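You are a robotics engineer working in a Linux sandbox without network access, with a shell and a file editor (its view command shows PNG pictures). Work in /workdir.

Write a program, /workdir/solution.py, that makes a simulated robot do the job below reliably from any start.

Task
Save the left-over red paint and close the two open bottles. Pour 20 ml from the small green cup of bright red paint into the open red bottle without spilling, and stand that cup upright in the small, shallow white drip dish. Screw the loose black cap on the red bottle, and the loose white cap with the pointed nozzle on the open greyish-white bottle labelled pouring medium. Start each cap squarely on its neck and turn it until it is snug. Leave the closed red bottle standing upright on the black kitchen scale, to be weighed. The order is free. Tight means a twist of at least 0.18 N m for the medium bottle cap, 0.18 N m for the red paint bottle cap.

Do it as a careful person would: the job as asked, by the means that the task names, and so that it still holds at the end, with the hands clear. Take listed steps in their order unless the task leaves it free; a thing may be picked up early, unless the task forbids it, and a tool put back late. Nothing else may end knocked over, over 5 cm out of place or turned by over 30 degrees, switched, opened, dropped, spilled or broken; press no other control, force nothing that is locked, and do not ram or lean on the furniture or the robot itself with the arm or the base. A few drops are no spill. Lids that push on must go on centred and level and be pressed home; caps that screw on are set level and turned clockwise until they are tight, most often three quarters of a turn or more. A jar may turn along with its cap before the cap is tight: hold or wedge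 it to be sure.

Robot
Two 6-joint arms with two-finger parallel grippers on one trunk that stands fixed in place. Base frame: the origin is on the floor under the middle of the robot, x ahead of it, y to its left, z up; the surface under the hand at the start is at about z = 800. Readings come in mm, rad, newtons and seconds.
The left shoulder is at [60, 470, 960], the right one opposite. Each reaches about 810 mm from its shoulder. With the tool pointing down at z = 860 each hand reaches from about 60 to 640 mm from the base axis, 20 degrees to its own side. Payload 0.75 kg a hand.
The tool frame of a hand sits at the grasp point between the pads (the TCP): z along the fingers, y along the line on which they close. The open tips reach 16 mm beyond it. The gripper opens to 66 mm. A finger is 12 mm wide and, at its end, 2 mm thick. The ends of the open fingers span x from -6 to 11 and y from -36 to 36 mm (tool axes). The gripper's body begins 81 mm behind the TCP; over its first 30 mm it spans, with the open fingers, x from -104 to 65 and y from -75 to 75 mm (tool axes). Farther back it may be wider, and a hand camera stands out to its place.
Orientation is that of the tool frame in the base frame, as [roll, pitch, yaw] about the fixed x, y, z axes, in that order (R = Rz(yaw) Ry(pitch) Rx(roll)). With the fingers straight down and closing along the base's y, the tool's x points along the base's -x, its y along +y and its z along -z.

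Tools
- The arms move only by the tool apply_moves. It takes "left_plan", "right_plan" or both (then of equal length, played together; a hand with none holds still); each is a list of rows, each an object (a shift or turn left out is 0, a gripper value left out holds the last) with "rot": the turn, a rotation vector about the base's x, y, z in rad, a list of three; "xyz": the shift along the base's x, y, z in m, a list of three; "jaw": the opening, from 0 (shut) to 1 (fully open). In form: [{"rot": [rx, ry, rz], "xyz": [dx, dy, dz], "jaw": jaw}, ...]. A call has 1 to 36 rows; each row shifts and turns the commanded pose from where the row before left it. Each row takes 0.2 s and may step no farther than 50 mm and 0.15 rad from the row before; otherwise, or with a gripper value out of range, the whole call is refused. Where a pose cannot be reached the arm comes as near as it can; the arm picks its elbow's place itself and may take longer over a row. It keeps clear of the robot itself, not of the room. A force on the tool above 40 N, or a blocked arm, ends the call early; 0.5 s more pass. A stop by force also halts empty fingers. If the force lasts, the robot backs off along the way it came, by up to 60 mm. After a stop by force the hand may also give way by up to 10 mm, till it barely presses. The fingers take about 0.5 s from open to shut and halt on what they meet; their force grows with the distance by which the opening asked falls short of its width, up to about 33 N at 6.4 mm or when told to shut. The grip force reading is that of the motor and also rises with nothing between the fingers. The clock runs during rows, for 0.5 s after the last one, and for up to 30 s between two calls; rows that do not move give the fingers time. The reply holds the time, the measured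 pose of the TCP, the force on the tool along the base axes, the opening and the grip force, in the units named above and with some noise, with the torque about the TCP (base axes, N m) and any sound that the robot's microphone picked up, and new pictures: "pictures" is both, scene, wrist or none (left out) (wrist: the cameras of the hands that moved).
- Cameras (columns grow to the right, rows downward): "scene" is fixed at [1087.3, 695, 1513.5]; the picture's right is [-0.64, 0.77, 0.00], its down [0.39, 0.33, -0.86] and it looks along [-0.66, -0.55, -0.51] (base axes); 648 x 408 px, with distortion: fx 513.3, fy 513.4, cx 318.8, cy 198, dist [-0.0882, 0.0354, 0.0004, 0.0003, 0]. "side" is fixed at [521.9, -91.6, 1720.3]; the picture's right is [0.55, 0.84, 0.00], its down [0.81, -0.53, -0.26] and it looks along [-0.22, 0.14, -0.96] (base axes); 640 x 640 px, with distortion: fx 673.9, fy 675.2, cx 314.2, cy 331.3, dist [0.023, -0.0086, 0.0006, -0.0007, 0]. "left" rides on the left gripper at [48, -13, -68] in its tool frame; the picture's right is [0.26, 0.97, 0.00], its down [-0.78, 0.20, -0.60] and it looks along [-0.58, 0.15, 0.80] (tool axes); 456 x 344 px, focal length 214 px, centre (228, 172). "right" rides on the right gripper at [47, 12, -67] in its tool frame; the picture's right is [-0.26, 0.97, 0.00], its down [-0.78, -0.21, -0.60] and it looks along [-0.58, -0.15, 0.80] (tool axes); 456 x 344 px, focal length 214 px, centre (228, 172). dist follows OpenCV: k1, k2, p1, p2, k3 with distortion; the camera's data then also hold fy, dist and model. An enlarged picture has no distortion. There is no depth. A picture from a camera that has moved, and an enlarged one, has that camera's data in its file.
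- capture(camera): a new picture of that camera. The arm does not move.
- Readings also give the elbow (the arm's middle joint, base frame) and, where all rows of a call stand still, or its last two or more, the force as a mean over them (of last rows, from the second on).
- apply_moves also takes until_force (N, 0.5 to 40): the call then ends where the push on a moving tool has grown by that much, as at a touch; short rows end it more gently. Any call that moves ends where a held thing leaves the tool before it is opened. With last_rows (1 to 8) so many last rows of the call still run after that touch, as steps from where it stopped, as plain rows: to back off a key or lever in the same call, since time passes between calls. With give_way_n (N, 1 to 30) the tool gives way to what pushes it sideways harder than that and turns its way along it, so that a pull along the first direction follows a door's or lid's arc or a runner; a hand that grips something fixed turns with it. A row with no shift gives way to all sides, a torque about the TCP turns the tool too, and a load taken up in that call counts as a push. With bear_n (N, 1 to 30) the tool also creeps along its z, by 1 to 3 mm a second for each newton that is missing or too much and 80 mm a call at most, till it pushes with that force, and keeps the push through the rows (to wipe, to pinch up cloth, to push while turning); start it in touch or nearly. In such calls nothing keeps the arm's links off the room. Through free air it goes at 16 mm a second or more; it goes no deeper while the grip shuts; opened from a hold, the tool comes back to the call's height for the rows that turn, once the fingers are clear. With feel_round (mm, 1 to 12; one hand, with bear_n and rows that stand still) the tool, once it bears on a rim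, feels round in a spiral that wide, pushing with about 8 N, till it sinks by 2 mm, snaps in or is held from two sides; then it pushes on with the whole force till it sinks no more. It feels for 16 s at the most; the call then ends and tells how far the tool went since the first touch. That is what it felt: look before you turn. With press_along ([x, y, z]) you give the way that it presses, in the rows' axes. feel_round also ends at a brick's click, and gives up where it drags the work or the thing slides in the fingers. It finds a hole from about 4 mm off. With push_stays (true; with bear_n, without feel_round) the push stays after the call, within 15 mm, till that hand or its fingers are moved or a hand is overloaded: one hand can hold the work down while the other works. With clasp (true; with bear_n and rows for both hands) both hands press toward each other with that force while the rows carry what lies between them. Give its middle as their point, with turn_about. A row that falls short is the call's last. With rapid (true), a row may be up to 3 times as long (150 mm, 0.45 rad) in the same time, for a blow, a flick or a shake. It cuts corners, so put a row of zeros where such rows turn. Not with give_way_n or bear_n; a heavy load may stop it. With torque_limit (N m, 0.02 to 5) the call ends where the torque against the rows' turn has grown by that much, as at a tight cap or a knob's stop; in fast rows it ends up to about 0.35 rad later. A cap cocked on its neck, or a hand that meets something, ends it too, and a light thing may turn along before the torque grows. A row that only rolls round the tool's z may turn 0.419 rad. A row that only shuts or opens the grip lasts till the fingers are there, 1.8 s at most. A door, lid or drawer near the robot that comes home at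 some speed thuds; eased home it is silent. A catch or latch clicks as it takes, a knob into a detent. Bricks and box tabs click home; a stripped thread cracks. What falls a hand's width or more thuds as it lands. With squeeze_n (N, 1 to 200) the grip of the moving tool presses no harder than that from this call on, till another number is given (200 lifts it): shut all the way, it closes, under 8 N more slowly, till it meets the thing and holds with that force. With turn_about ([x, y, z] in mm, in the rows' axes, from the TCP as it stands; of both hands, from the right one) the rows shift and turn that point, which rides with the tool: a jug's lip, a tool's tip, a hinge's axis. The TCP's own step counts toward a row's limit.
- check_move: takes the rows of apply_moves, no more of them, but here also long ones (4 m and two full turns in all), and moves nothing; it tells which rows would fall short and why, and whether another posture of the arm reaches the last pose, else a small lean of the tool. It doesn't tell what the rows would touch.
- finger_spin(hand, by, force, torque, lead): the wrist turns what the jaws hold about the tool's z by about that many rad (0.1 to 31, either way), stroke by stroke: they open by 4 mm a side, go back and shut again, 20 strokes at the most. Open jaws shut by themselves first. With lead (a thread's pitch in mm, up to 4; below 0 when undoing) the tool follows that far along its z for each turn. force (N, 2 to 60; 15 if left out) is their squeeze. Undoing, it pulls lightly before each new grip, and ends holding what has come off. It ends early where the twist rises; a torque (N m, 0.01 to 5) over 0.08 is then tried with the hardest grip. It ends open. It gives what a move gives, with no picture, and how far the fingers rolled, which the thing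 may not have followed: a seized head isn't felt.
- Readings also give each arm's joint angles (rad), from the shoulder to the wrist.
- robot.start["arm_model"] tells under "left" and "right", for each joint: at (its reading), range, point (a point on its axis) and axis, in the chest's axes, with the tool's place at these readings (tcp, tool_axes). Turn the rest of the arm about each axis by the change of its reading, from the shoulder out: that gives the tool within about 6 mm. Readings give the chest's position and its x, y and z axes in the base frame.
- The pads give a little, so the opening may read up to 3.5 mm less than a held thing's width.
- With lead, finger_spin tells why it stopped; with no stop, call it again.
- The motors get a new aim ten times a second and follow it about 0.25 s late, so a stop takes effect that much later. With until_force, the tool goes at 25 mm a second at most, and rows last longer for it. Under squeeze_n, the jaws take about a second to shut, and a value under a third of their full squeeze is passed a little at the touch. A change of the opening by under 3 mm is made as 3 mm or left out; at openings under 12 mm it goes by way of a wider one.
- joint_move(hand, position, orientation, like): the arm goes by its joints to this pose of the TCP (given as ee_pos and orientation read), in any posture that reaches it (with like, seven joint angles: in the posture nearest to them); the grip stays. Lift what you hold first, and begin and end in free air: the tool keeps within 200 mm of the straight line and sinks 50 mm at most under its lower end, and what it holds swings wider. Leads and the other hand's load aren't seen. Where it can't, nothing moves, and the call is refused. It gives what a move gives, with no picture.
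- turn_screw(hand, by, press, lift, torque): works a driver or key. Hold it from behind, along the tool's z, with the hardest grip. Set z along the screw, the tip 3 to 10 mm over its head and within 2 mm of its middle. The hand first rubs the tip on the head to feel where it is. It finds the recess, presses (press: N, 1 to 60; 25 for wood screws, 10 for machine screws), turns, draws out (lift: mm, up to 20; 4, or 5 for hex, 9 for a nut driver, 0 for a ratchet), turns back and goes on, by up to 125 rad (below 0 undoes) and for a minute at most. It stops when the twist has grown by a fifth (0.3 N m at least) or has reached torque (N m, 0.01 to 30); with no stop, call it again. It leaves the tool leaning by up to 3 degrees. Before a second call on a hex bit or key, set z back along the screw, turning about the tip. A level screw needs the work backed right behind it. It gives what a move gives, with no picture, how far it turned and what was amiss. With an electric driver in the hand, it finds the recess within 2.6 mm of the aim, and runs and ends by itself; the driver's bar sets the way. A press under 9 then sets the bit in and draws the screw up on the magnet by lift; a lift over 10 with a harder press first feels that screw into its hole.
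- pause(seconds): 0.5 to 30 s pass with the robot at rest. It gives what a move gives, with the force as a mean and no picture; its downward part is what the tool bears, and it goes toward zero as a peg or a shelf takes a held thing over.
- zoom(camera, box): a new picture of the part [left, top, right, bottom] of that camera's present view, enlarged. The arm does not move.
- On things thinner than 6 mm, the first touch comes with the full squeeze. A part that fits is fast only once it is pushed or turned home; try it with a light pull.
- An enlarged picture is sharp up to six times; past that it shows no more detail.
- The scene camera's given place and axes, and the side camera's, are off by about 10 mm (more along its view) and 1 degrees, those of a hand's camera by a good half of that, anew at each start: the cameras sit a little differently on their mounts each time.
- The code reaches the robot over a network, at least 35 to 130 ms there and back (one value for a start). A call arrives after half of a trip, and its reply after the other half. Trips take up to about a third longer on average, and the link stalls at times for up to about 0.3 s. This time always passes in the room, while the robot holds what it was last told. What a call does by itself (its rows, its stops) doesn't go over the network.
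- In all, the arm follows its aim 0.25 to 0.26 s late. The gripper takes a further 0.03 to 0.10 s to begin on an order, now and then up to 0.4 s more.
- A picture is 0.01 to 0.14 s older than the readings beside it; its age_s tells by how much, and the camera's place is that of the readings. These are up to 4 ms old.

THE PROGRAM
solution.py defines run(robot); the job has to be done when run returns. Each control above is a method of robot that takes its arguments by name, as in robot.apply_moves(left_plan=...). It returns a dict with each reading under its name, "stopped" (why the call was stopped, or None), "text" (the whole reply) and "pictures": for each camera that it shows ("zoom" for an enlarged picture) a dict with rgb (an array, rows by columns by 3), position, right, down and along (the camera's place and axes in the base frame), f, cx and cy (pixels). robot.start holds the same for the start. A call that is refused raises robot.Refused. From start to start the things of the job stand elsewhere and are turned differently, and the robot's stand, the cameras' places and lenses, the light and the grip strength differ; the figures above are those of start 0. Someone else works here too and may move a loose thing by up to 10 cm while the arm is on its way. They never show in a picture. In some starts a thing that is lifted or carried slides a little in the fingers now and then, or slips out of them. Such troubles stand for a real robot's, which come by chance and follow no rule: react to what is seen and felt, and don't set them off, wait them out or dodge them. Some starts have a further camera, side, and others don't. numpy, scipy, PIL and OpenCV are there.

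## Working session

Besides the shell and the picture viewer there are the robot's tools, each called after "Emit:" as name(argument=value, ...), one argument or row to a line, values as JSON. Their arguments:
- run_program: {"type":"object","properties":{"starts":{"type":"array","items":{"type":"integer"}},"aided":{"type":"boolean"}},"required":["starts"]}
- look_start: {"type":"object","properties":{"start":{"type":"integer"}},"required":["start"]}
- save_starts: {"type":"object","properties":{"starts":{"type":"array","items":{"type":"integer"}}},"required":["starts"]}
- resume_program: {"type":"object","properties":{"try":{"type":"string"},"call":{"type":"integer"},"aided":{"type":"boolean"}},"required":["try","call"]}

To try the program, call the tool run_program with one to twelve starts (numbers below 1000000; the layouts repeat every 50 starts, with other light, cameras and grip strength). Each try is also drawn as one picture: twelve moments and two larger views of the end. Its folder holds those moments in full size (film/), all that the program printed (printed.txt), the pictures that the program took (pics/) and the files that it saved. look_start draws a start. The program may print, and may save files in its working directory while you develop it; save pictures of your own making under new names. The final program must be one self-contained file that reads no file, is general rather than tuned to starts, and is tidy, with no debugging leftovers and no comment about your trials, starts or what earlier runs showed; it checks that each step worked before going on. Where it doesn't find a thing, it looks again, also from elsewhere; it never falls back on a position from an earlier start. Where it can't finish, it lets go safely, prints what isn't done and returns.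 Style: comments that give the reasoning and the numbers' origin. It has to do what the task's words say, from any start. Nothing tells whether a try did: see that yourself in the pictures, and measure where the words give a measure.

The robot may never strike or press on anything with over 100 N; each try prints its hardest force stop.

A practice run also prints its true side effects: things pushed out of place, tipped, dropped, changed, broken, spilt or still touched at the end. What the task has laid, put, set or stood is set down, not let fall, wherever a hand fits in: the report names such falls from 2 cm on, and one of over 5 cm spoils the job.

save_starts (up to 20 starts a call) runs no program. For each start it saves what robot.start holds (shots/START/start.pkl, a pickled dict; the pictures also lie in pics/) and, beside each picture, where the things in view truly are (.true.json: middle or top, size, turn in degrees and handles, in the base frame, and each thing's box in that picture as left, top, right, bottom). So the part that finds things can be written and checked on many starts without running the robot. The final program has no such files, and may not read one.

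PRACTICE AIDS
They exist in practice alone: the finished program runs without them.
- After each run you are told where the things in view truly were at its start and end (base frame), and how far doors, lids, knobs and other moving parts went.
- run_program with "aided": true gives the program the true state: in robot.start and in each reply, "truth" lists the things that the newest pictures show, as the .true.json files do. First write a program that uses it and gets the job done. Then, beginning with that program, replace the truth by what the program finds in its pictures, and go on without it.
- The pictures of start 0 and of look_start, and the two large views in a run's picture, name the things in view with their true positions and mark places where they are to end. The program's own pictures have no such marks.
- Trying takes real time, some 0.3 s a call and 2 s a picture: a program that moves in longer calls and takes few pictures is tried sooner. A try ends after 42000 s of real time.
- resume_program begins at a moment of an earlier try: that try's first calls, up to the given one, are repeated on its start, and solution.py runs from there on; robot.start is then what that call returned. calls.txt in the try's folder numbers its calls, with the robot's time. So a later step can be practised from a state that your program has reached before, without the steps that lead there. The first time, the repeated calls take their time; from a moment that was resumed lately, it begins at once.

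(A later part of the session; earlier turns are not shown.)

```bash
cd /workdir; cat dev/src/50_shape.py dev/src/55_things.py dev/src/60_find.py dev/src/65_scale.py
```

```text
# ---------------------------------------------------------------- shapes and their outlines

class Shape:
    """A thing about an upright axis, with its origin in the middle of its foot. The profile lists
    (radius, height) from the foot up; a radius may be a list for equal steps round the axis.
    Creases are the indices of those corners that show as a line also when seen face on."""

    ANGLES = np.arange(72) * 2 * np.pi / 72

    def __init__(self, profile, creases):
        self.profile, self.creases = profile, creases
        corners = [(np.interp(self.ANGLES, np.arange(np.size(r)) * 2 * np.pi / np.size(r), np.atleast_1d(r),
                              period=2 * np.pi), z) for r, z in profile]
        rings, self.crease = [corners[0]], [0 in creases]
        for k, ((r0, z0), (r1, z1)) in enumerate(zip(corners, corners[1:]), 1):
            parts = int(abs(z1 - z0) / 2.5) + 1
            rings += [(r0 + t * (r1 - r0), z0 + t * (z1 - z0)) for t in np.arange(1, parts + 1) / parts]
            self.crease += [False] * (parts - 1) + [k in creases]
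        self.radii, self.heights = np.array([r for r, _ in rings]), np.array([z for _, z in rings], float)
        self.mesh = np.stack([self.radii * np.cos(self.ANGLES), self.radii * np.sin(self.ANGLES),
                              self.heights[:, None] + 0 * self.radii], -1)
        self.height, self.radius = self.heights.max(), self.radii.max()
        # Points on the wall and across the top, some 12 mm apart, for keeping clear of it.
        rings = self.mesh[:, ::max(1, int(140 / self.radius))]
        lid = rings[-1] * np.array([[k, k, 1] for k in (0.25, 0.5, 0.75)])[:, None]
        self.skin = np.r_[rings[:-2:3], rings[-2:], lid].reshape(-1, 3)

    def topped(self, cap, level):
        """This shape with a cap on it, whose foot is at that level."""
        below = [(r, z) for r, z in self.profile if z < level]
        below.append((np.interp(level, self.heights, self.radii[:, 0]), level))
        return Shape(below + [(r, z + level) for r, z in cap.profile], [k + len(below) for k in cap.creases])

    def depth(self, points):
        """How far points lie inside the side wall (below 0: outside); far out above or below."""
        z = points[..., 2]
        ring = np.interp(z, self.heights, np.arange(len(self.heights)))
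        column = np.round(np.arctan2(points[..., 1], points[..., 0]) / self.ANGLES[1]).astype(int) % 72
        low = np.minimum(ring.astype(int), len(self.heights) - 2)
        radius = self.radii[low, column] + (ring - low) * (self.radii[low + 1, column] - self.radii[low, column])
        return np.minimum(radius - norm(points[..., :2]), np.minimum(z, self.height - z))

    def outline(self, eye):
        """The pieces of line that an eye at that place sees: their middles and their vectors."""
        around, along = np.roll(self.mesh, -1, 1) - self.mesh, np.diff(self.mesh, axis=0)
        facing = (np.cross(around[:-1] + around[1:], along) * (eye - self.mesh[:-1])).sum(-1) > 0
        below = np.r_[np.full((1, 72), eye[2] < 0), facing]
        above = np.r_[facing, np.full((1, 72), eye[2] > self.height)]
        level = (below != above) | (below | above) & np.array(self.crease)[:, None]
        upright = (facing != np.roll(facing, 1, 1)) & (along[..., 2] > 0)
        points = np.r_[(self.mesh + around / 2)[level], (self.mesh[:-1] + along / 2)[upright]]
        vectors = np.r_[around[level], along[upright]]
        seen = ~self.hides(points, eye)
        return points[seen], vectors[seen]

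    def hides(self, points, eye):
        """Whether it is in the way from points to an eye; tried where the rays cross the ball about it."""
        rays, radius = unit(eye - points), np.hypot(self.height / 2, self.radius)
        first = np.maximum(((UP * self.height / 2 - points) * rays).sum(-1) - radius, 0)
        steps = first + np.linspace(0, 1, 40)[1:, None] ** 1.5 * 2 * radius
        return ((self.depth(points + steps[..., None] * rays) > 0.5) & (steps < norm(eye - points))).any(0)


def edge_strengths(view, points, vectors, offsets, grain):
    """How strong an edge the picture has across each piece of line, at offsets (mm) from it: from
    0 to 1, and about a half for a step of 6 %. Also gives the directions of those offsets."""
    across = unit(np.cross(vectors, points - view.pose.p))
    scale = view.f / np.median((points - view.pose.p) @ view.pose.axis)  # pixels a mm
    blur = max(0.6 * grain * scale, 0.7)
    tones = np.log(cv2.GaussianBlur(view.rgb.astype(np.float32), None, blur) + 20)
    pixels = view.pixels(points[:, None] + offsets[:, None] * across[:, None])
    slope = np.gradient(sample(tones, pixels), offsets, axis=1)
    step = 2.5 * blur / scale * norm(slope) / np.sqrt(3)
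    # Only the crests count, or the broad flanks of a strong edge would outweigh a faint one.
    crest = step / np.maximum(maximum_filter1d(step, 7, axis=1), 1e-6)
    return step / (step + 0.06) * crest ** 2 * view.inside(pixels), across


def fit_outline(shape, pose, views, spread, hidden):
    """Shifts and turns a shape, by up to twice the spread along and about its own axes, till its
    outline lies on the pictures' edges. hidden(points, view) tells what other things cover.
    Returns the pose and the mean strength of the edges under the outline."""
    guess, spread = pose, np.array(spread, float)
    free = spread > 0
    lever = np.repeat([1, max(shape.radius, shape.height / 2)], 3)
    reach = 2 * spread
    for _ in range(8):
        grain = max((reach * lever).max() / 10, 0.2)
        offsets = np.arange(-30, 31) * grain / 2
        strengths, moves, weights = [], [], []
        for view in views:
            points, vectors = shape.outline(pose.inverse().at(view.pose.p))
            placed = pose.at(points)
            keep = ~hidden(placed, view)
            if keep.sum() < 10:
                continue
            strength, across = edge_strengths(view, placed[keep], vectors[keep] @ pose.R.T, offsets, grain)
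            across = across @ pose.R
            strengths.append(strength)
            moves.append(np.c_[across, np.cross(points[keep], across)][:, free])
            weights.append(norm(np.cross(vectors[keep] @ pose.R.T, unit(placed[keep] - view.pose.p))))
        if not strengths:
            return guess, 0.0
        strengths, moves, weights = map(np.concatenate, (strengths, moves, weights))
        weights /= weights.sum()
        rows = np.arange(len(moves))
        off = (guess.inverse() * pose).minus(Pose([0, 0, 0]))[free]

        def score(x):
            at = np.clip(x @ moves.T / (grain / 2) + 30, 0, 59.999)
            low = at.astype(int)
            fits = (strengths[rows, low] * (low + 1 - at) + strengths[rows, low + 1] * (at - low)) @ weights
            return fits - 0.003 * (((x + off) / spread[free]) ** 2).sum(-1), fits
        best, random = np.zeros(free.sum()), np.random.default_rng(0)
        for width in (1, 0.3, 0.1, 0.03):
            tries = np.r_[[best], best + width * reach[free] * random.uniform(-1, 1, (250 * free.sum(), free.sum()))]
            best = tries[score(tries)[0].argmax()]
        x = np.zeros(6)
        x[free] = best
        pose = pose * Pose(x[:3], turn(x[3:]))
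        if grain <= 0.2:
            break
        reach = reach / 2.5
    return pose, score(best)[1]


def bottle_shape(radius, shoulder, neck, collar, height):
    """A round shoulder leads from the body to the neck, whose wall is 1.5 mm thick."""
    arc = np.linspace(0, 1.25, 5)
    dome = zip(radius - (radius - neck) * (1 - np.cos(arc)) / (1 - np.cos(arc[-1])),
               shoulder + (collar - shoulder) * np.sin(arc) / np.sin(arc[-1]))
    return Shape([(radius - 2, 0), (radius, 3), *dome, (neck, height), (neck - 1.5, height)], [7, 8])


def cup_shape():
    """A paper cone with a pinched spout along x and a rolled rim 2 mm thick."""
    rim = np.array([33.8, 32.1, 29.9, 27.6, 25.5, 24.7, 25.5, 26.3, 26.7, 26.9, 27.0, 27.1,
                    27.1, 27.1, 27.2, 27.2, 27.1, 27.0, 26.9, 26.8, 26.7, 26.6, 26.5, 26.4,
                    26.1, 25.4, 24.5, 23.3, 22.0, 20.4, 18.7, 18.7, 20.7, 23.0, 26.3, 30.6])
    wall = [(22.1 + 5 * z / 52 + (rim - 26.7) * (z / 52) ** 1.3, z) for z in (0, 13, 26, 39, 52)]
    return Shape(wall + [(rim + 2.1, 52.6), (rim + 2.1, 53.4), (rim, 53.6)], [6, 7])


def slab_shape(length, width, corner, height):
    """A plate with rounded corners on a recessed foot, its length along x."""
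    arc = np.linspace(0, np.pi / 2, 30)
    x, y = length / 2 - corner * (1 - np.cos(arc)), width / 2 - corner * (1 - np.sin(arc))
    x, y = np.r_[np.full(30, x[0]), x, np.linspace(x[-1], 0, 30)], np.r_[np.linspace(0, y[0], 30), y, np.full(30, y[-1])]
    radii = np.interp(np.arccos(abs(np.cos(Shape.ANGLES))), np.arctan2(y, x), np.hypot(x, y))
    return Shape([(radii - 14, 0), (radii, height - 4), (radii, height)], [2])


class Thing:
    """Something on the table: its shape, the kinds of colour that it shows, how high above its foot
    the fingertips go to grip it and with what force (N), and its pose once that is known."""

    def __init__(self, name, shape, tones, grip=None, squeeze=None):
        self.name, self.shape, self.tones, self.grip, self.squeeze = name, shape, tones, grip, squeeze
        self.rest, self.home = None, None  # its pose when standing, and where the robot first took it from
        # The arm that holds it, its pose in that tool's frame and the opening with which it was gripped.
        self.carrier, self.held, self.width = None, None, None
        self.joined = False  # a cap that is on its bottle

    @property
    def pose(self):
        return self.carrier.pose * self.held if self.carrier else self.rest

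    @pose.setter
    def pose(self, pose):
        if self.carrier:
            self.held = self.carrier.pose.inverse() * pose
        else:
            self.rest = pose

    @property
    def round(self):
        return np.ptp(self.shape.radii, axis=1).max() < 0.1

    @property
    def upright(self):
        """To within twice what the pictures can tell."""
        return self.pose.axis[2] > np.cos(0.08)

    def put_on(self, cap, level):
        """Makes a cap part of this bottle, its foot at that level. A neck that served as a grip is
        covered then, and the cap serves instead."""
        if self.grip > level - 5:
            self.grip = level + cap.grip
        self.shape = self.shape.topped(cap.shape, level)
        cap.rest, cap.carrier, cap.joined = None, None, True

    def hides(self, points, eye):
        local = self.pose.inverse()
        return self.shape.hides(local.at(points), local.at(eye))


DISH_FLOOR = 4.0  # how far the cup stands above the table in the dish


def job_things():
    """The most striking come first. All sizes were measured on calibrated close-ups, in mm. The
    medium's body leaves only 3 mm a side between the open fingers, so it is taken by the neck;
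    the paper cup is taken as lightly as will carry it."""
    return [
        Thing("scale", slab_shape(220, 170, 22, 18), ["dark"]),
        Thing("red bottle", bottle_shape(26.4, 117, 14.85, 138, 149.4), ["red", "dark"], 100, 28),
        Thing("cup", cup_shape(), ["red", "green"], 17, 8),
        Thing("black cap", Shape([(17.9, 0), (17.9, 15.4), (17.4, 15.9)], [2]), ["dark", "red"], 4, 15),
        Thing("medium bottle", bottle_shape(30.0, 121, 15.6, 144, 160), ["pale"], 146.5, 25),
        Thing("white cap", Shape([(18.7, 0), (18.7, 14.8), (18.1, 15.4), (7.7, 15.4), (4.2, 28.4), (2.4, 47.6)],
                                 [2, 3, 5]), ["pale"], 4, 15),
        Thing("dish", Shape([(26.6, 0), (27.7, 11), (26.4, 11)], [1]), ["pale"]),
    ]


# ---------------------------------------------------------------- finding things

def edge_field(view):
    """Edge strengths (0 to 1) as vectors at twice the edges' angles, so that clutter cancels out."""
    if not hasattr(view, "edges"):
        scale = view.f / max(view.pose.p[2] - TABLE_Z, 150)  # pixels a mm, roughly
        blur = max(0.7, 0.6 * scale)
        tones = np.log(cv2.GaussianBlur(view.rgb.astype(np.float32), None, blur) + 20)
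        gy, gx = np.gradient(tones * (2.5 * blur / np.sqrt(3)), axis=(0, 1))
        xx, yy, xy = (gx * gx).sum(2), (gy * gy).sum(2), (gx * gy).sum(2)
        step = np.sqrt(xx + yy) + 1e-4
        field = np.stack([xx - yy, 2 * xy], -1) / (step * (step + 0.06))[..., None]
        view.edges = cv2.GaussianBlur(field.astype(np.float32), None, scale)
    return view.edges


def edge_scores(shape, pose, shifts, views, hidden=None):
    """For each shift of a shape, how well the pictures' edges run along its outline, and how much
    of the outline is in sight (1 for each picture that shows all of it)."""
    total, sight = np.zeros(len(shifts)), np.zeros(len(shifts))
    for view in views:
        if not view.inside(view.pixels(pose.at(shape.mesh[[0, -1], ::18]) + shifts[::37, None, None])).any():
            continue
        points, vectors = shape.outline(pose.inverse().at(view.pose.p))
        points, vectors = (a[::len(a) // 60 + 1] for a in (pose.at(points), vectors @ pose.R.T))
        tangent = view.pixels(points + vectors) - view.pixels(points)
        weight, angle = norm(tangent) / norm(tangent).sum(), 2 * np.arctan2(tangent[:, 1], tangent[:, 0])
        if hidden:
            weight[hidden(points, view)] = 0
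        pixels = view.pixels(points + shifts[:, None])
        inside = view.inside(pixels)
        along = -(sample(edge_field(view), pixels) * np.c_[np.cos(angle), np.sin(angle)]).sum(-1)
        total += along * inside @ weight
        sight += inside @ weight
    return total, sight


def tone_share(thing, pose, views, hidden):
    """The share of a thing's visible part that has one of its kinds of colour."""
    points = pose.at((thing.shape.mesh[::len(thing.shape.mesh) // 10 + 1, ::6] * [0.75, 0.75, 0.9]).reshape(-1, 3))
    hits = []
    for view in views:
        seen = points[~hidden(points, view)]
        if len(seen):
            rgb = sample(view.rgb, view.pixels(seen)) / view.white + 0.02
            r, g, b = rgb.T
            # The red paint has five times as much red as green or blue, the pink ones about twice.
            kinds = {"red": r > 2.8 * np.maximum(g, b), "green": (g > 1.25 * r) & (g > b), "dark": rgb.max(1) < 0.45,
                     "pale": (rgb.mean(1) > 0.45) & (rgb.min(1) > 0.75 * rgb.max(1))}
            hits += list(np.any([kinds[tone] for tone in thing.tones], 0))
    return np.mean(hits) if hits else 0.0


# The part of the table that the hands can reach, as two corners; nearer by is the dark gap to the robot.
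REACH = (230, -500), (830, 500)


class World:
    """Where the things are, kept up to date from pictures."""

    # Likeness runs from about 0.25 to 0.7 for a thing that is there. The best match among all the
    # clutter stays under 0.22, and that at any one empty place under 0.17. Between the black fingers,
    # and before the robot's dark trunk, far less of an outline shows.
    FOUND, STILL_THERE, HELD = 0.24, 0.19, 0.09
    # The cup's white rim scores over 0.5 when its spout is placed rightly, and 0.41 at most otherwise.
    CUP = 0.45

    def __init__(self, eyes):
        self.eyes = eyes
        self.things = {thing.name: thing for thing in job_things()}
        self.scale, self.cup, self.dish = map(self.things.get, ("scale", "cup", "dish"))

    def others(self, *but):
        return [thing for thing in self.things.values() if thing not in but and thing.pose is not None]

    def hider(self, thing):
        def hidden(points, view):
            eye, out = view.pose.p, ~view.inside(view.pixels(points))
            for body in view.postures + self.others(thing, self.scale):
                if not out.all():
                    out[~out] = body.hides(points[~out], eye)
            return out
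        return hidden

    def on_surface(self, places, thing=None):
        """The places, put at the height of the table, the scale or, for the cup, the dish's floor."""
        scale, dish, places = self.scale, self.dish, np.array(places, float)
        places[..., 2] = TABLE_Z + scale.shape.height - 1
        above = scale.pose is not None and scale.shape.depth(scale.pose.inverse().at(places)) > 0
        places[..., 2] = TABLE_Z + scale.shape.height * above
        if thing is self.cup and dish.pose:
            places[..., 2] += DISH_FLOOR * (norm((places - dish.pose.p)[..., :2]) < 7)
        return places

    def stood(self, thing):
        """A thing's pose, set upright on what is under it."""
        return Pose(self.on_surface(thing.pose.p, thing), rot_z(bearing(thing.pose.R[:, 0])))

    def cup_off_dish(self):
        return norm((self.cup.pose.p - self.dish.pose.p)[:2]) if self.dish.pose and not self.cup.carrier else np.inf

    def cup_in_dish(self):
        """The dish leaves the cup 4 mm of play; a cup that rests on its rim is farther off, or leans."""
        return self.cup_off_dish() < 7 and self.cup.upright

    def clutter(self):
        """The other cups, the canvas and the tools begin some 10 cm beyond the scale. They aren't told
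        apart: all there counts as taken up to a cup's height, save round the things of the job."""
        if not self.scale.pose:
            return np.zeros((0, 3))
        x, y = np.meshgrid(self.scale.pose.p[0] + np.arange(220, 400, 25), np.arange(-500, 500, 25))
        points = np.stack([x, y, 0 * x + TABLE_Z + 55], -1).reshape(-1, 3)
        standing = [thing.rest.p for thing in self.others()]
        return points[norm((points[:, None] - standing)[..., :2]).min(1) > 80]

    def likeness(self, thing, pose, views):
        """How much the pictures look as if the thing had that pose, and how much of it is in sight."""
        hidden = self.hider(thing)
        (total,), (sight,) = edge_scores(thing.shape, pose, np.zeros((1, 3)), views, hidden)
        return total / (sight + 0.3) * min(1, tone_share(thing, pose, views, hidden) / 0.7), sight

    def search(self, thing, views, low, high):
        """Looks for a standing thing between two corners; says whether it was found."""
        steps = np.arange(-48.0, 49, 4)
        shifts = np.stack(np.meshgrid(steps, steps, [0], indexing="ij"), -1).reshape(-1, 3)
        known, thing.pose = thing.pose, None
        # Another place has to look clearly more like it than the one where it was last seen.
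        rival = self.likeness(thing, known, views)[0] + 0.08 if known else 0
        # The scale's outline only matches within a few degrees; most likely it stands square.
        for yaws in [[0], np.radians(np.arange(-87, 90, 6))][:1 + (thing is self.scale)]:
            peaks = []
            for x, y, yaw in product(np.arange(low[0] + 50, high[0], 100), np.arange(low[1] + 50, high[1], 100), yaws):
                middle = np.array([x, y, TABLE_Z])
                places = self.on_surface(middle + shifts, thing)
                total, sight = edge_scores(thing.shape, Pose(middle, rot_z(yaw)), places - middle, views)
                score = (total / (sight + 1)).reshape(len(steps), -1)
                peaks += [(score.flat[k], Pose(places[k], rot_z(yaw)))
                          for k in np.flatnonzero(score == maximum_filter(score, 9))]
            poses = [pose for _, pose in sorted(peaks, key=lambda peak: -peak[0])[:12] if self.room_for(thing, pose)]
            poses = sorted(poses, key=lambda pose: -self.likeness(thing, pose, views)[0])[:2]
            if thing.round and known:
                poses = [Pose(pose.p, known.R) for pose in poses]
            poses = [self.fit(thing, pose, views) for pose in poses]
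            for score, pose in by_cost((-self.likeness(thing, pose, views)[0], pose) for pose in poses):
                if -score > self.FOUND and (-score > rival or not self.differ(pose, known)):
                    thing.pose = pose
                    return True
        thing.pose = known
        return False

    def room_for(self, thing, pose):
        """Two things can't stand in one place, save the cup in the dish and whatever is on the scale."""
        return thing is self.scale or pose.p[0] > REACH[0][0] and all(
            norm((pose.p - other.pose.p)[:2]) > 0.6 * (thing.shape.radius + other.shape.radius)
            for other in self.others(thing, self.scale) if {thing, other} != {self.cup, self.dish})

    def fit(self, thing, guess, views):
        """The pose of a standing thing, refined by up to 6 mm."""
        def fitted(pose, spread):
            return fit_outline(thing.shape, pose, views, spread, self.hider(thing))[0]

        def likeness(pose):
            return self.likeness(thing, pose, views)[0]
        give = bool(thing.carrier)  # a hand that holds it on the table may still make it lean
        spread = [3, 3, 0.7 * give, 0.01 * give, 0.01 * give, 0 if thing.round else 6 / thing.shape.radius]
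        best = fitted(guess, spread)
        if thing is self.cup and likeness(best) < 1.15 * self.CUP:
            # Its spout may point elsewhere; or one edge of its foot is on the dish's rim, 7 mm higher.
            ways = np.radians(range(0, 360, 40))
            best = max((fitted(best * Pose([0, 0, 0], rot_z(way)), spread) for way in ways), key=likeness)
            leans = (guess * Pose(UP * 4 - 5 * heading(way), turn(0.2 * heading(way + np.pi / 2))) for way in ways)
            leaning = max((fitted(lean, [3, 3, 1.5, 0.05, 0.05, 0.1]) for lean in leans), key=likeness)
            best = leaning if likeness(leaning) > 1.15 * likeness(best) else best
        return best

    def find_all(self, views, look_closer):
        """Finds every thing that isn't where it was. look_closer() gives pictures from elsewhere."""
        def found():
            return (thing.pose and self.likeness(thing, thing.pose, views)[0] > self.FOUND
                    or self.search(thing, views, *REACH))
        for thing in self.things.values():
            if self.in_the_open(thing) and not found():
                views = views + look_closer()
                if not found():
                    raise Trouble(f"the {thing.name} is not seen standing anywhere in reach")

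    def in_the_open(self, thing):
        """Not in a hand, not screwed on a bottle, and not covered by the cup."""
        return not (thing.carrier or thing.joined or thing is self.dish and self.cup_off_dish() < 20)

    @staticmethod
    def differ(a, b):
        """Whether two poses are so far apart that a plan made for one doesn't hold for the other."""
        return norm(a.p - b.p) > 10 or norm(a.minus(b)[3:]) > 0.2

    def refresh(self, arm):
        """Checks with a hand's camera and the fixed ones that nothing has been moved, and follows what
        has. Says whether anything had."""
        views = [self.eyes.look(arm)] + [self.eyes.take(name) for name in self.eyes.fixed]
        moved = False
        for thing in filter(self.in_the_open, self.things.values()):
            before = thing.pose
            likeness, sight = self.likeness(thing, before, views)
            if sight > 0.5 and likeness < self.FOUND and self.search(thing, views, before.p - 150, before.p + 150):
                moved |= self.differ(thing.pose, before)
        return moved

    def close_ups(self, thing, arms):
        middle, radius = thing.pose.at(UP * thing.shape.height / 2), np.hypot(thing.shape.height / 2, thing.shape.radius)
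        cameras = [arm.name for arm in arms] + list(self.eyes.fixed)
        return [view for view in (self.eyes.close_up(name, middle, radius + 12) for name in cameras) if view]

    def measure(self, thing, *arms):
        """Refines a standing thing's pose from close-ups. Says whether that changed it much."""
        views, before = self.close_ups(thing, arms), thing.pose
        pose = self.fit(thing, self.stood(thing), views)
        if self.likeness(thing, pose, views)[0] < (self.CUP if thing is self.cup else self.STILL_THERE):
            raise Trouble(f"the {thing.name} is not seen standing where it should")
        thing.pose = pose
        return self.differ(pose, before)

    def measure_held(self, thing, *arms):
        """Refines how a thing lies in the fingers: nearly as gripped, or slid down and turned between
        them. Says whether that changed its pose much."""
        views, guess, hidden = self.close_ups(thing, arms), thing.pose, self.hider(thing)
        tool, twist = thing.carrier.pose, 0 if thing.round else 1
        across, slid = unit(np.cross(tool.R[:, 1], guess.axis)), []
        shifts = np.array([a * across + b * guess.axis for a in np.arange(-8, 9, 2) for b in np.arange(-6, 7, 1.5)])
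        # Each step of the turn moves the thing's far end by 3.5 mm, about what the outline can be off and still score.
        for drop, angle in product((0, 12, 24), np.arange(-8, 9) * 3.5 / max(thing.shape.height, 45)):
            pose = guess.shifted(-drop * guess.axis).turned_about(tool.at(PAD), turn(tool.R[:, 1] * angle))
            total, sight = edge_scores(thing.shape, pose, shifts, views, hidden)
            score = total / (sight + 0.3)
            slid.append((-score.max(), pose.shifted(shifts[score.argmax()])))
        near = fit_outline(thing.shape, guess, views, [1.2, 1.2, 1.2, 0.025, 0.025, 0.025 * twist], hidden)[0]
        far = fit_outline(thing.shape, cheapest(slid)[1], views, [1.5, 1.5, 1.5, 0.04, 0.04, 0.1 * twist], hidden)[0]
        likeness = [self.likeness(thing, each, views)[0] for each in (near, far)]
        if max(likeness) < self.HELD:
            raise Trouble(f"the {thing.name} is not seen between the fingers")
        thing.pose = far if likeness[1] > 1.15 * likeness[0] else near
        return self.differ(thing.pose, guess)




# ---------------------------------------------------------------- the scale's display

# Places on the scale, from the middle of its foot; the display (60 x 24 mm) is at the robot's end.
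DISPLAY, PAN = np.array([-88.0, 0, 18]), np.array([18.0, 0, 18])

# The display's figures 0 to 9, each 11 x 14.4 mm, as ink (0 to 9) in 7 x 9 cells.
FIGURES = """
    0389840 0168500 0489840 0489850 0004870 1888882 0279840 4888885 0589850 0489840
    1873692 2879500 3963792 3973693 0018880 2952221 1884692 2444594 2961594 2973792
    3940294 2329500 2410493 2310394 0076780 2940000 3930110 0000770 3940394 4930295
    4930196 0029500 0001782 0014781 0481780 3978860 5947740 0004920 1784781 4930296
    4930196 0029500 0017940 0039840 1830780 3863694 5974793 0018600 0587861 1985896
    4930196 0029500 0288300 0001495 6833883 0000197 5930295 0059200 4930296 0266396
    2950394 0029500 1882000 4620196 7888998 3510296 3930295 0088000 5920197 1310394
    0785881 2459743 5976663 3985794 0000780 3975793 1884792 0197000 3973694 1985881
    0168720 3766674 4777774 0378740 0000560 0378730 0268730 0174000 0378740 0378620"""


def read_display(view, scale):
    """The grams that a picture shows on the scale with that pose, or None. With the bottle on it they
    have three figures; asking for all three keeps a partly hidden number from being misread."""
    def standard(cells):
        return unit(cells - cells.mean(-1, keepdims=True) + 1e-6)
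    # The display and its surroundings, 5 values a mm and upright as seen from the robot.
    right, down = np.meshgrid(np.arange(-34, 34, 0.2), np.arange(-18, 16, 0.2))
    pixels = view.pixels(scale.at(np.stack([-down, -right, 0 * right], -1) + DISPLAY))
    grey = sample(view.rgb.astype(np.float32).mean(2), pixels)
    # Ink is what is darker than its surroundings and under 5 mm wide, which holds under a glare too.
    ink = cv2.morphologyEx(cv2.GaussianBlur(grey, None, 1.5), cv2.MORPH_BLACKHAT, np.ones((25, 25)))
    cells = cv2.blur(ink, (8, 8))
    figures = np.array([list(word) for word in FIGURES.split()], float).reshape(9, 10, 7).swapaxes(0, 1)
    figures = standard(figures.reshape(10, 63))
    shifts = np.array(list(product(np.arange(-4.8, 5, 0.4), repeat=2)))  # for the errors of the poses
    grid = np.stack(np.meshgrid((np.arange(7) + 0.5) * 11 / 7, (np.arange(9) + 0.5) * 1.6), -1).reshape(63, 2)
    corners = np.array([(7.4 + 11 * k, 6.8) for k in range(3)])  # the number and its "g" are centred together
    match = standard(sample(cells, 5 * (shifts[:, None, None] + corners[:, None] + grid))) @ figures.T
    best = match[match.max(2).sum(1).argmax()]
    second, first = np.sort(best)[:, -2:].T
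    if first.min() < 0.82 or (first - second).min() < 0.02:  # the right figure scores over 0.9 in a sharp picture
        return None
    return int(best.argmax(1) @ [100, 10, 1])
```

```bash
cd /workdir; cat dev/src/70_plan.py
```

```text
# ---------------------------------------------------------------- planning

# Things travel this high above what they stand on: more than the arm sags on its way, and so low
# that a thing which slips has no real fall.
HOVER = 20.0
AROUND = np.radians(np.arange(0, 360, 20))
TILTS = (0, 0.3, -0.3, 0.6, -0.6, 0.9, -0.9)
# In the tool's frame: where a thing's axis goes, a little toward the pads' middle, and the fingertips' corners.
PAD, TIPS = np.array([1, 0, 9.0]), np.array([[-3, 0, 16], [8.5, 0, 16]])
# The plate that the arms stand on ends at x = 170 and z = 830, and the robot keeps up to 10 mm off it.
PLATE_X, PLATE_Z = 180, 840
STROKE = 2.7  # the wrist rolls this far (rad) to either side of its middle; its stops are at 3.0

# A way to have a hand at a thing: the thing's pose, the tool's in the thing's frame, and the joint
# angles with the hand drawn back from it.
Stance = namedtuple("Stance", "cost arm pose grip joints")
# Where a bottle is capped (None: where it stands) and by which arms; fetch(pose) gives a stance at
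# the cap that keeps clear of the bottle and its holder.
WorkPlace = namedtuple("WorkPlace", "cost place holder turner fetch")


def by_cost(options):
    return sorted(filter(None, options), key=lambda option: option[0])


def cheapest(options):
    return next(iter(by_cost(options)), None)


def grip_pose(height, azimuth, tilt):
    """The tool's pose in a thing's frame: the pads on its axis, the fingers' lowest corner at that height."""
    R = tool_axes(azimuth, tilt)
    return Pose(UP * (height - ((TIPS - PAD) @ R[2]).min()) - R @ PAD, R)


def drawn_back(thing, grip):
    """The grip, moved back along the fingers till their tips are 20 mm above or beside the thing."""
    above = (thing.shape.height + 20 - grip.at(TIPS)[:, 2].min()) / max(-grip.axis[2], 0.01)
    beside = (thing.shape.radius + 32) / max(norm(grip.axis[:2]), 0.01)
    return grip.shifted(-grip.axis * max(40, min(above, beside)))


def strain(q):
    """A cost for a rolled forearm, a nearly straight wrist and a wrist near the end of its roll."""
    return 0.5 * abs(q[3]) + 3 * max(0, 0.4 - abs(q[4])) + 0.1 * abs(q[5]) + 2 * max(0, abs(q[5]) - 2.6)


def change(q, like):
    """A cost for turning the wrist's joints, and for bending the wrist over to the other side."""
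    return 0.15 * abs(q - like)[3:].sum() + 2 * (q[4] * like[4] < 0)


class Room:
    """What an arm must keep clear of: the table, the robot, the things (but for some) and more points."""

    def __init__(self, world, arm, but=(), more=()):
        self.arm, self.kin = arm, arm.kin
        arms = [other.posture.points() for other in world.eyes.arms.values() if other is not arm]
        things = [thing.pose.at(thing.shape.skin) for thing in world.others(*but)]
        self.cloud = np.concatenate([*things, *arms, *more, world.clutter()])

    def clearance(self, q, gap, load=None, grip=None):
        if any(abs(q - barred)[:5].max() < 0.1 for barred in self.arm.barred):
            return 0
        posture = Posture(self.kin, q, gap)
        x, _, z = posture.tool.at(Posture.SKIN).T
        least = min(np.min(posture.distances(self.cloud)), z.min() - TABLE_Z, np.maximum(x - PLATE_X, z - PLATE_Z).min())
        if load:
            least = min(least, -load.shape.depth((grip * posture.tool.inverse()).at(self.cloud)).max())
        return least

    def inward(self, pose):
        return -heading(bearing(pose.p - self.kin.shoulder))

    def stance(self, thing, pose, grip):
        """Rates a grip on a thing at a pose, with the ways in and up; None if it won't do."""
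        tool, back = pose * grip, pose * drawn_back(thing, grip)
        poses = [back, tool.shifted((back.p - tool.p) / 2), tool, tool.shifted(UP * (HOVER + 10))]
        path = self.kin.trace(poses, slack=10)
        if path is None or Posture(self.kin, path[2], OPEN).distances(pose.at(thing.shape.skin))[1].min() < 8:
            return None
        clear = min(self.clearance(q, OPEN) for q in path)
        if clear < 7:
            return None
        stretched = self.kin.inverse(poses[3], slack=30) is None
        cost = strain(path[2]) + 0.6 * norm(grip.axis[:2]) + 0.5 * stretched + 4 * max(0, 1 - clear / 30) ** 2
        return Stance(cost, self.arm, pose, grip, path[0])

    def grips(self, thing, pose, tilts=TILTS, height=None):
        """All stances at a standing thing, the best first. The cup's wall is only parallel across its
        spout, and up to half a radian on from there, away from the deeper of its two dents."""
        azimuths = (bearing(pose.R.T @ (pose.p - self.kin.shoulder)) + AROUND if thing.round
                    else np.add.outer([0, np.pi], [0, -0.25, -0.5]).ravel())
        return by_cost(self.stance(thing, pose, grip_pose(height or thing.grip, azimuth, tilt))
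                       for azimuth, tilt in product(azimuths, tilts))

    def puts(self, thing, grip, like, place, yaws=AROUND):
        """All stances that stand a gripped thing at a place, coming from joint angles like; the best first."""
        stances = filter(None, (self.stance(thing, Pose(place, rot_z(yaw)), grip) for yaw in yaws))
        return by_cost(stance._replace(cost=stance.cost + change(stance.joints, like)) for stance in stances)

    def route(self, goal):
        """Joint angles by which the empty hand swings to a goal: straight, or rising at either end."""
        def raised(q):
            tool = self.kin.forward(q)
            for up, back in ((80, 0), (0, 70), (80, 70), (170, 0), (170, 70), (170, 140), (260, 70), (260, 160)):
                yield self.kin.inverse(tool.shifted(UP * up + self.inward(tool) * back), q)

        def clear(a, b):
            steps = int(abs(b - a) @ [25, 25, 20, 8, 10, 6]) + 2  # about every 20 mm
            return min(min(self.clearance(q, gap), self.kin.forward(q).p[2] - TABLE_Z - 20)
                       for q in np.linspace(a, b, steps))
        start, gap = self.arm.joints, self.arm.gap
        wanted = min(25, clear(start, start) - 3, clear(goal, goal) - 3)
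        ends = [[(q, clear(end, q)) for q in [end, *raised(end)] if q is not None] for end in (start, goal)]
        best = min(5, wanted - 1), None
        for (a, out), (b, into) in sorted(product(*ends), key=lambda o: norm(o[0][0] - start) + norm(o[1][0] - goal)):
            least = min(out, into) if min(out, into) <= best[0] else min(out, into, clear(a, b))
            if least > best[0]:
                best = least, [q for q in (a, b) if q is not start and q is not goal] + [goal]
                if least >= wanted:
                    break
        if best[1] is None:
            raise Trouble(f"the {self.arm.name} hand has no free way")
        return best[1]

    def carry(self, thing, grip, start, like, goal):
        """Tool poses by which a gripped thing goes upright and as low as it can, from the tool's pose
        start with joint angles like these, to its own pose goal; or None."""
        def clear(path):
            return min(self.clearance(q, OPEN - 12, thing, grip) for q in path)

        def raised(pose, top):
            """Near the end of its reach the arm can only rise by drawing in."""
            poses = [pose.shifted(UP * (top - pose.p[2]) + self.inward(pose) * back) for back in (0, 40, 80, 120)]
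            return next((pose for pose in poses if self.kin.inverse(pose, like, 5) is not None), poses[0])
        goal = goal * grip
        first, last = self.kin.inverse(start, like), self.kin.inverse(goal, like)
        if first is None or last is None:
            return None
        aside, wanted = np.cross(UP, heading(bearing(goal.p - start.p))), min(20, clear([first, last]) - 3)
        best = min(3, wanted - 1), None
        for lift, detour in sorted(product((0, 30, 60, 110, 170), (0, 50, -50, 100, -100, 150, -150)),
                                   key=lambda way: way[0] + 0.4 * abs(way[1])):
            up, over = (raised(end, max(start.p[2], goal.p[2]) + lift) for end in (start, goal))
            middle = self.arm.between(up, over, 0.5).shifted(aside * detour)
            # Where the short way round would cross the wrist's stop, the thing is turned the long way.
            halfway = self.kin.inverse(middle, like)
            round_about = halfway is None or abs(halfway[5] - (first[5] + last[5]) / 2) > np.pi / 2
            corners = [start, up, *[Pose(middle.p, rot_z(np.pi * round_about) @ middle.R)] * bool(detour or round_about),
                       over, goal]
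            legs, path = [(a, b) for a, b in zip(corners, corners[1:]) if norm(b.minus(a)) > 0.01], [first]
            for a, b in legs:
                leg = path and self.arm.straight(a, b, 75, path[-1])
                path = leg and path + leg
            if path and clear(path) > best[0]:
                best = clear(path), [b for _, b in legs]
                if best[0] > wanted:
                    break
        return best[1]

    def delivery(self, thing, grip, start, like, place, yaws=AROUND):
        """The best stance for standing a gripped thing at a place that also has a way to it; or None."""
        for stance in self.puts(thing, grip, like, place, yaws)[:4]:
            if self.carry(thing, grip, start, like, stance.pose.shifted(UP * HOVER)) is not None:
                return stance
        return None


class Pouring:
    """How the cup is held to the bottle. Tipped toward its spout, the paint creeps out at the dents
    beside it; so it goes over the round side of the rim."""

    LIP = np.array([-27.9, 0, 53.6])
    # What the cup holds (ml) up to its lip at a tilt (degrees): its cone's volume, less 13 % for the wall.
    TILT = np.array([20, 28, 36, 40, 44, 48, 52, 56, 60, 64, 68, 72, 76, 80, 84])
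    HOLDS = 0.87 * np.array([75.6, 67, 57.5, 52.2, 46.4, 39.9, 33.3, 27, 21.3, 16.1, 11.5, 7.6, 4.2, 1.6, 0])

    def __init__(self, bottle, azimuth):
        self.bottle, self.azimuth = bottle, azimuth

    def cup(self, degrees):
        """The cup's pose at a tilt. The paint clings to the wall and drops some 10 mm behind the lip,
        so the lip goes 8 mm past the mouth's middle, as low as leaves the wall 4 mm off the neck.
        Nearly upright, the cup can't get that far and keeps back."""
        shape, tilt = self.bottle.shape, np.radians(degrees)
        cos, sin = np.cos(tilt + 0.096), np.sin(tilt + 0.096)  # of the wall, which flares by 5 in 52
        gap = 4 + 4 * max(0, 1 - tilt / 0.5)
        radii, below = shape.radii[-18:, 0], shape.height - shape.heights[-18:]
        high = np.clip((gap + (radii[-2] + 8) * cos) / sin, 8, 28)
        across = min(8, (((high + below) * sin - gap) / max(cos, 0.01) - radii).min())
        R = rot_z(self.azimuth) @ rot_y(tilt) @ rot_z(np.pi)
        lip = self.bottle.pose.at(UP * shape.height) + heading(self.azimuth) * across + UP * high
        return Pose(lip - R @ self.LIP, R)

    def ready(self):
        """Where the cup arrives and leaves: a little back from the bottle."""
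        return self.cup(0).shifted(UP * 10 - heading(self.azimuth) * 20)

    def tilt_for(self, degrees, ml):
        """The tilt at which ml more have run out than at the given one."""
        return np.interp(ml - np.interp(degrees, self.TILT, self.HOLDS), -self.HOLDS, self.TILT)


class Planner:
    """Chooses hands, grips and places."""

    def __init__(self, world):
        self.world = world
        self.scale, self.cup, self.red, self.dish = map(world.things.get, ("scale", "cup", "red bottle", "dish"))
        # The strip beside the scale, as far as the things stand, is free table; its edge is 4 cm farther out.
        y = [thing.pose.p[1] for thing in world.others()]
        self.strip = self.scale.pose.p[0] + np.arange(-105, 100, 20), np.arange(min(y) - 20, max(y), 20)

    def free_arms(self):
        return [arm for arm in self.world.eyes.arms.values() if not arm.load]

    def spots(self, thing):
        """Free places for a thing on the strip; near and roomy ones first."""
        return self.free(thing, np.array([(x, y, TABLE_Z) for x, y in product(*self.strip)]), thing.pose.p, 20)

    def free(self, thing, places, near, margin):
        """Those of the places that leave a margin (mm) round the thing, by their nearness and room."""
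        cloud = Room(self.world, thing.carrier or self.free_arms()[0], [thing]).cloud
        cloud = cloud[cloud[:, 2] < TABLE_Z + 250]
        room = norm(places[:, None, :2] - cloud[:, :2]).min(1) - thing.shape.radius
        order = np.argsort(norm(places - near) + 3 * np.maximum(0, 3 * margin - room))
        return [place for place in places[order[room[order] > margin]] if self.world.on_surface(place)[2] == TABLE_Z]

    def transfer(self, thing, pose, place, yaws=AROUND):
        """The best stance in which to take a thing at a pose, so as to stand it at a place."""
        options = []
        for arm in self.free_arms():
            room, costs = Room(self.world, arm, [thing]), [np.inf]
            for pick in room.grips(thing, pose):
                puts = pick.cost < min(costs) and room.puts(thing, pick.grip, pick.joints, place, yaws)
                if puts:
                    costs.append(pick.cost + puts[0].cost)
                    options.append((costs[-1], room, pick))
        for cost, room, pick in by_cost(options)[:6]:
            if room.delivery(thing, pick.grip, pose.shifted(UP * HOVER) * pick.grip, pick.joints, place, yaws):
                return pick._replace(cost=cost)
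        return None

    def stopover(self, thing, plan):
        """A place on the table, and a choice of turns, to which a thing can be brought and from which
        plan(pose) has a way, also if it ends up a little off; or None."""
        options = []
        for place in self.spots(thing)[::3][:20]:
            for yaw in [bearing(thing.pose.R[:, 0])] if thing.round else AROUND[::3]:
                onward = plan(Pose(place, rot_z(yaw)))
                yaws = AROUND if thing.round else [yaw]
                there = onward and self.transfer(thing, thing.pose, place, yaws)
                if there:
                    options.append((onward.cost + there.cost, place, yaws))
            if len(options) > 3:
                break
        return cheapest(options)[1:] if options else None

    def out_of_the_way(self, thing):
        """The bottle that stands nearest to a thing, and a place well away from it; or None."""
        bottles = [(norm(other.pose.p - thing.pose.p), other) for other in self.world.others(thing)
                   if other.shape.height > 100 and not other.carrier]
        if bottles and cheapest(bottles)[0] < 200:
            bottle = cheapest(bottles)[1]
            for place in [place for place in self.spots(bottle) if norm(place - thing.pose.p) > 200][:30:3]:
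                if self.transfer(bottle, bottle.pose, place):
                    return bottle, place
        return None

    def pouring(self, room, grip, start, like):
        """For a grip on the cup, the best direction to pour in: (cost, pouring, joint angles), or None."""
        options = []
        for azimuth in AROUND:
            pouring = Pouring(self.red, azimuth)
            cups = [pouring.ready()] + [pouring.cup(degrees) for degrees in range(0, 85, 12)]
            path = room.kin.trace([cup * grip for cup in cups], slack=15)
            clear = min(room.clearance(q, 50) for q in path) if path else 0
            if clear > 8:
                cost = (max(strain(q) for q in path[3:]) + 0.3 * abs(np.diff(path, axis=0))[:, 3].sum()
                        + change(path[0], like) + 3 * max(0, 1 - clear / 20) ** 2 + 2 * (path[0][4] * path[-1][4] < 0))
                options.append((cost, pouring, path))
        return next((option for option in by_cost(options)[:3]
                     if room.carry(self.cup, grip, start, like, option[1].ready()) is not None), None)

    def pour_grip(self, pose):
        """The best stance at the cup for pouring; better if it also reaches the dish."""
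        options = []
        for arm in self.free_arms():
            room = Room(self.world, arm, [self.cup])
            for pick in room.grips(self.cup, pose):
                if options and pick.cost > cheapest(options).cost:
                    break
                pour = self.pouring(room, pick.grip, pose.shifted(UP * HOVER) * pick.grip, pick.joints)
                if pour:
                    puts = room.puts(self.cup, pick.grip, pour[2][0], self.dish.pose.p)
                    options.append(pick._replace(cost=pick.cost + pour[0] + min([4] + [put.cost for put in puts])))
        return cheapest(options)

    def lookouts(self, arm, pourer, path):
        """Joint angles at which a hand's camera sees the scale's display while the other pours, each
        from another direction than those before, since a lamp may be mirrored in it."""
        postures = [Posture(pourer.kin, q, 50) for q in path]
        room = Room(self.world, arm, more=[posture.points() for posture in postures])
        corners = self.scale.pose.at(DISPLAY + np.array(list(product((-16, 16), (-36, 0, 36), [0]))))
        middle, lens, tried = corners.mean(0), self.world.eyes.lens[arm.name], []
        for distance, z, swing, tilt in product((200, 260, 320, 380), (1050, 1120), (0, 0.35, -0.35), (0.3, 0.6, 0.9)):
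            azimuth = bearing(middle - arm.kin.shoulder) + swing
            place = middle - heading(azimuth) * distance + UP * (z - middle[2])
            q = arm.kin.inverse(Pose(place, tool_axes(azimuth, tilt)), slack=15)
            if q is None or strain(q) > 1 or room.clearance(q, OPEN) < 50:
                continue
            lens.pose = arm.kin.forward(q) * arm.cal.seat()
            eye, screens = lens.pose.p, postures + [Posture(arm.kin, q, 60), *self.world.others(self.scale, self.cup)]
            if (lens.inside(lens.pixels(corners), 25).all() and all(unit(eye - middle) @ old < 0.97 for old in tried)
                    and not any(screen.hides(corners, eye).any() for screen in screens)):
                tried.append(unit(eye - middle))
                yield q

    def side_hold(self, arm, bottle, pose):
        """A grip on the bottle's body from the side: nearly level, so that the other hand can turn
        above it, and so high that the camera clears the table."""
        return cheapest(Room(self.world, arm, [bottle]).grips(bottle, pose, [1.48], 76))

    def cap_grip(self, arm, cap, but, more, pose):
        """A cap is turned about the tool's axis, so it has to be taken from straight above."""
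        return cheapest(Room(self.world, arm, [cap, *but], more).grips(cap, pose, [0]))

    @staticmethod
    def on_neck(arm, cap, foot):
        """The upright tool's pose on a cap with its foot there, the wrist wound back for a full stroke."""
        return Pose(foot + UP * grip_pose(cap.grip, 0, 0).p[2], tool_axes(bearing(foot - arm.kin.shoulder), 0, -STROKE))

    def work_places(self, bottle, cap):
        """For either way of sharing the work, the best place at which one hand can hold the bottle while
        the other turns the cap; best where the bottle stands, and where the cap can be fetched as it lies."""
        best, arms = [], self.free_arms()
        places = [bottle.pose.p] * int(bottle.pose.p[2] < TABLE_Z + 5) + self.spots(bottle)
        for holder, turner in (arms, arms[::-1]):
            around, options = Room(self.world, turner, [bottle, cap]), []
            for place in places:
                pose = Pose(place, bottle.pose.R)
                top = self.on_neck(turner, cap, pose.at(UP * bottle.shape.height))
                path = turner.kin.trace([top.shifted(UP * (cap.shape.height + 5)), top.shifted(UP * -14)], slack=8)
                hold = path and len(options) < 30 and self.side_hold(holder, bottle, pose)
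                if not hold or min(around.clearance(path[1] + turner.roll(angle), 50) for angle in range(6)) < 20:
                    continue
                holding = Posture(holder.kin, holder.kin.inverse(pose * hold.grip, hold.joints), 60)
                fetch = partial(self.cap_grip, turner, cap, [bottle], [pose.at(bottle.shape.skin), holding.points()])
                pick, moved = cap.pose and fetch(cap.pose), norm(place - bottle.pose.p)
                cost = hold.cost + (pick.cost if pick else 3) + moved / 300 + 2 * (moved > 0)
                options.append(WorkPlace(cost, place if moved else None, holder, turner, fetch))
            # A bottle that can't get there in one move goes by way of another place.
            best.append(next((work for work in by_cost(options)[:6]
                              if work.place is None or self.transfer(bottle, bottle.pose, work.place)),
                             options and cheapest(options)._replace(cost=cheapest(options).cost + 3)))
        if not any(best):
            raise Trouble(f"there is no room to work on the {bottle.name}")
        return by_cost(best)
```

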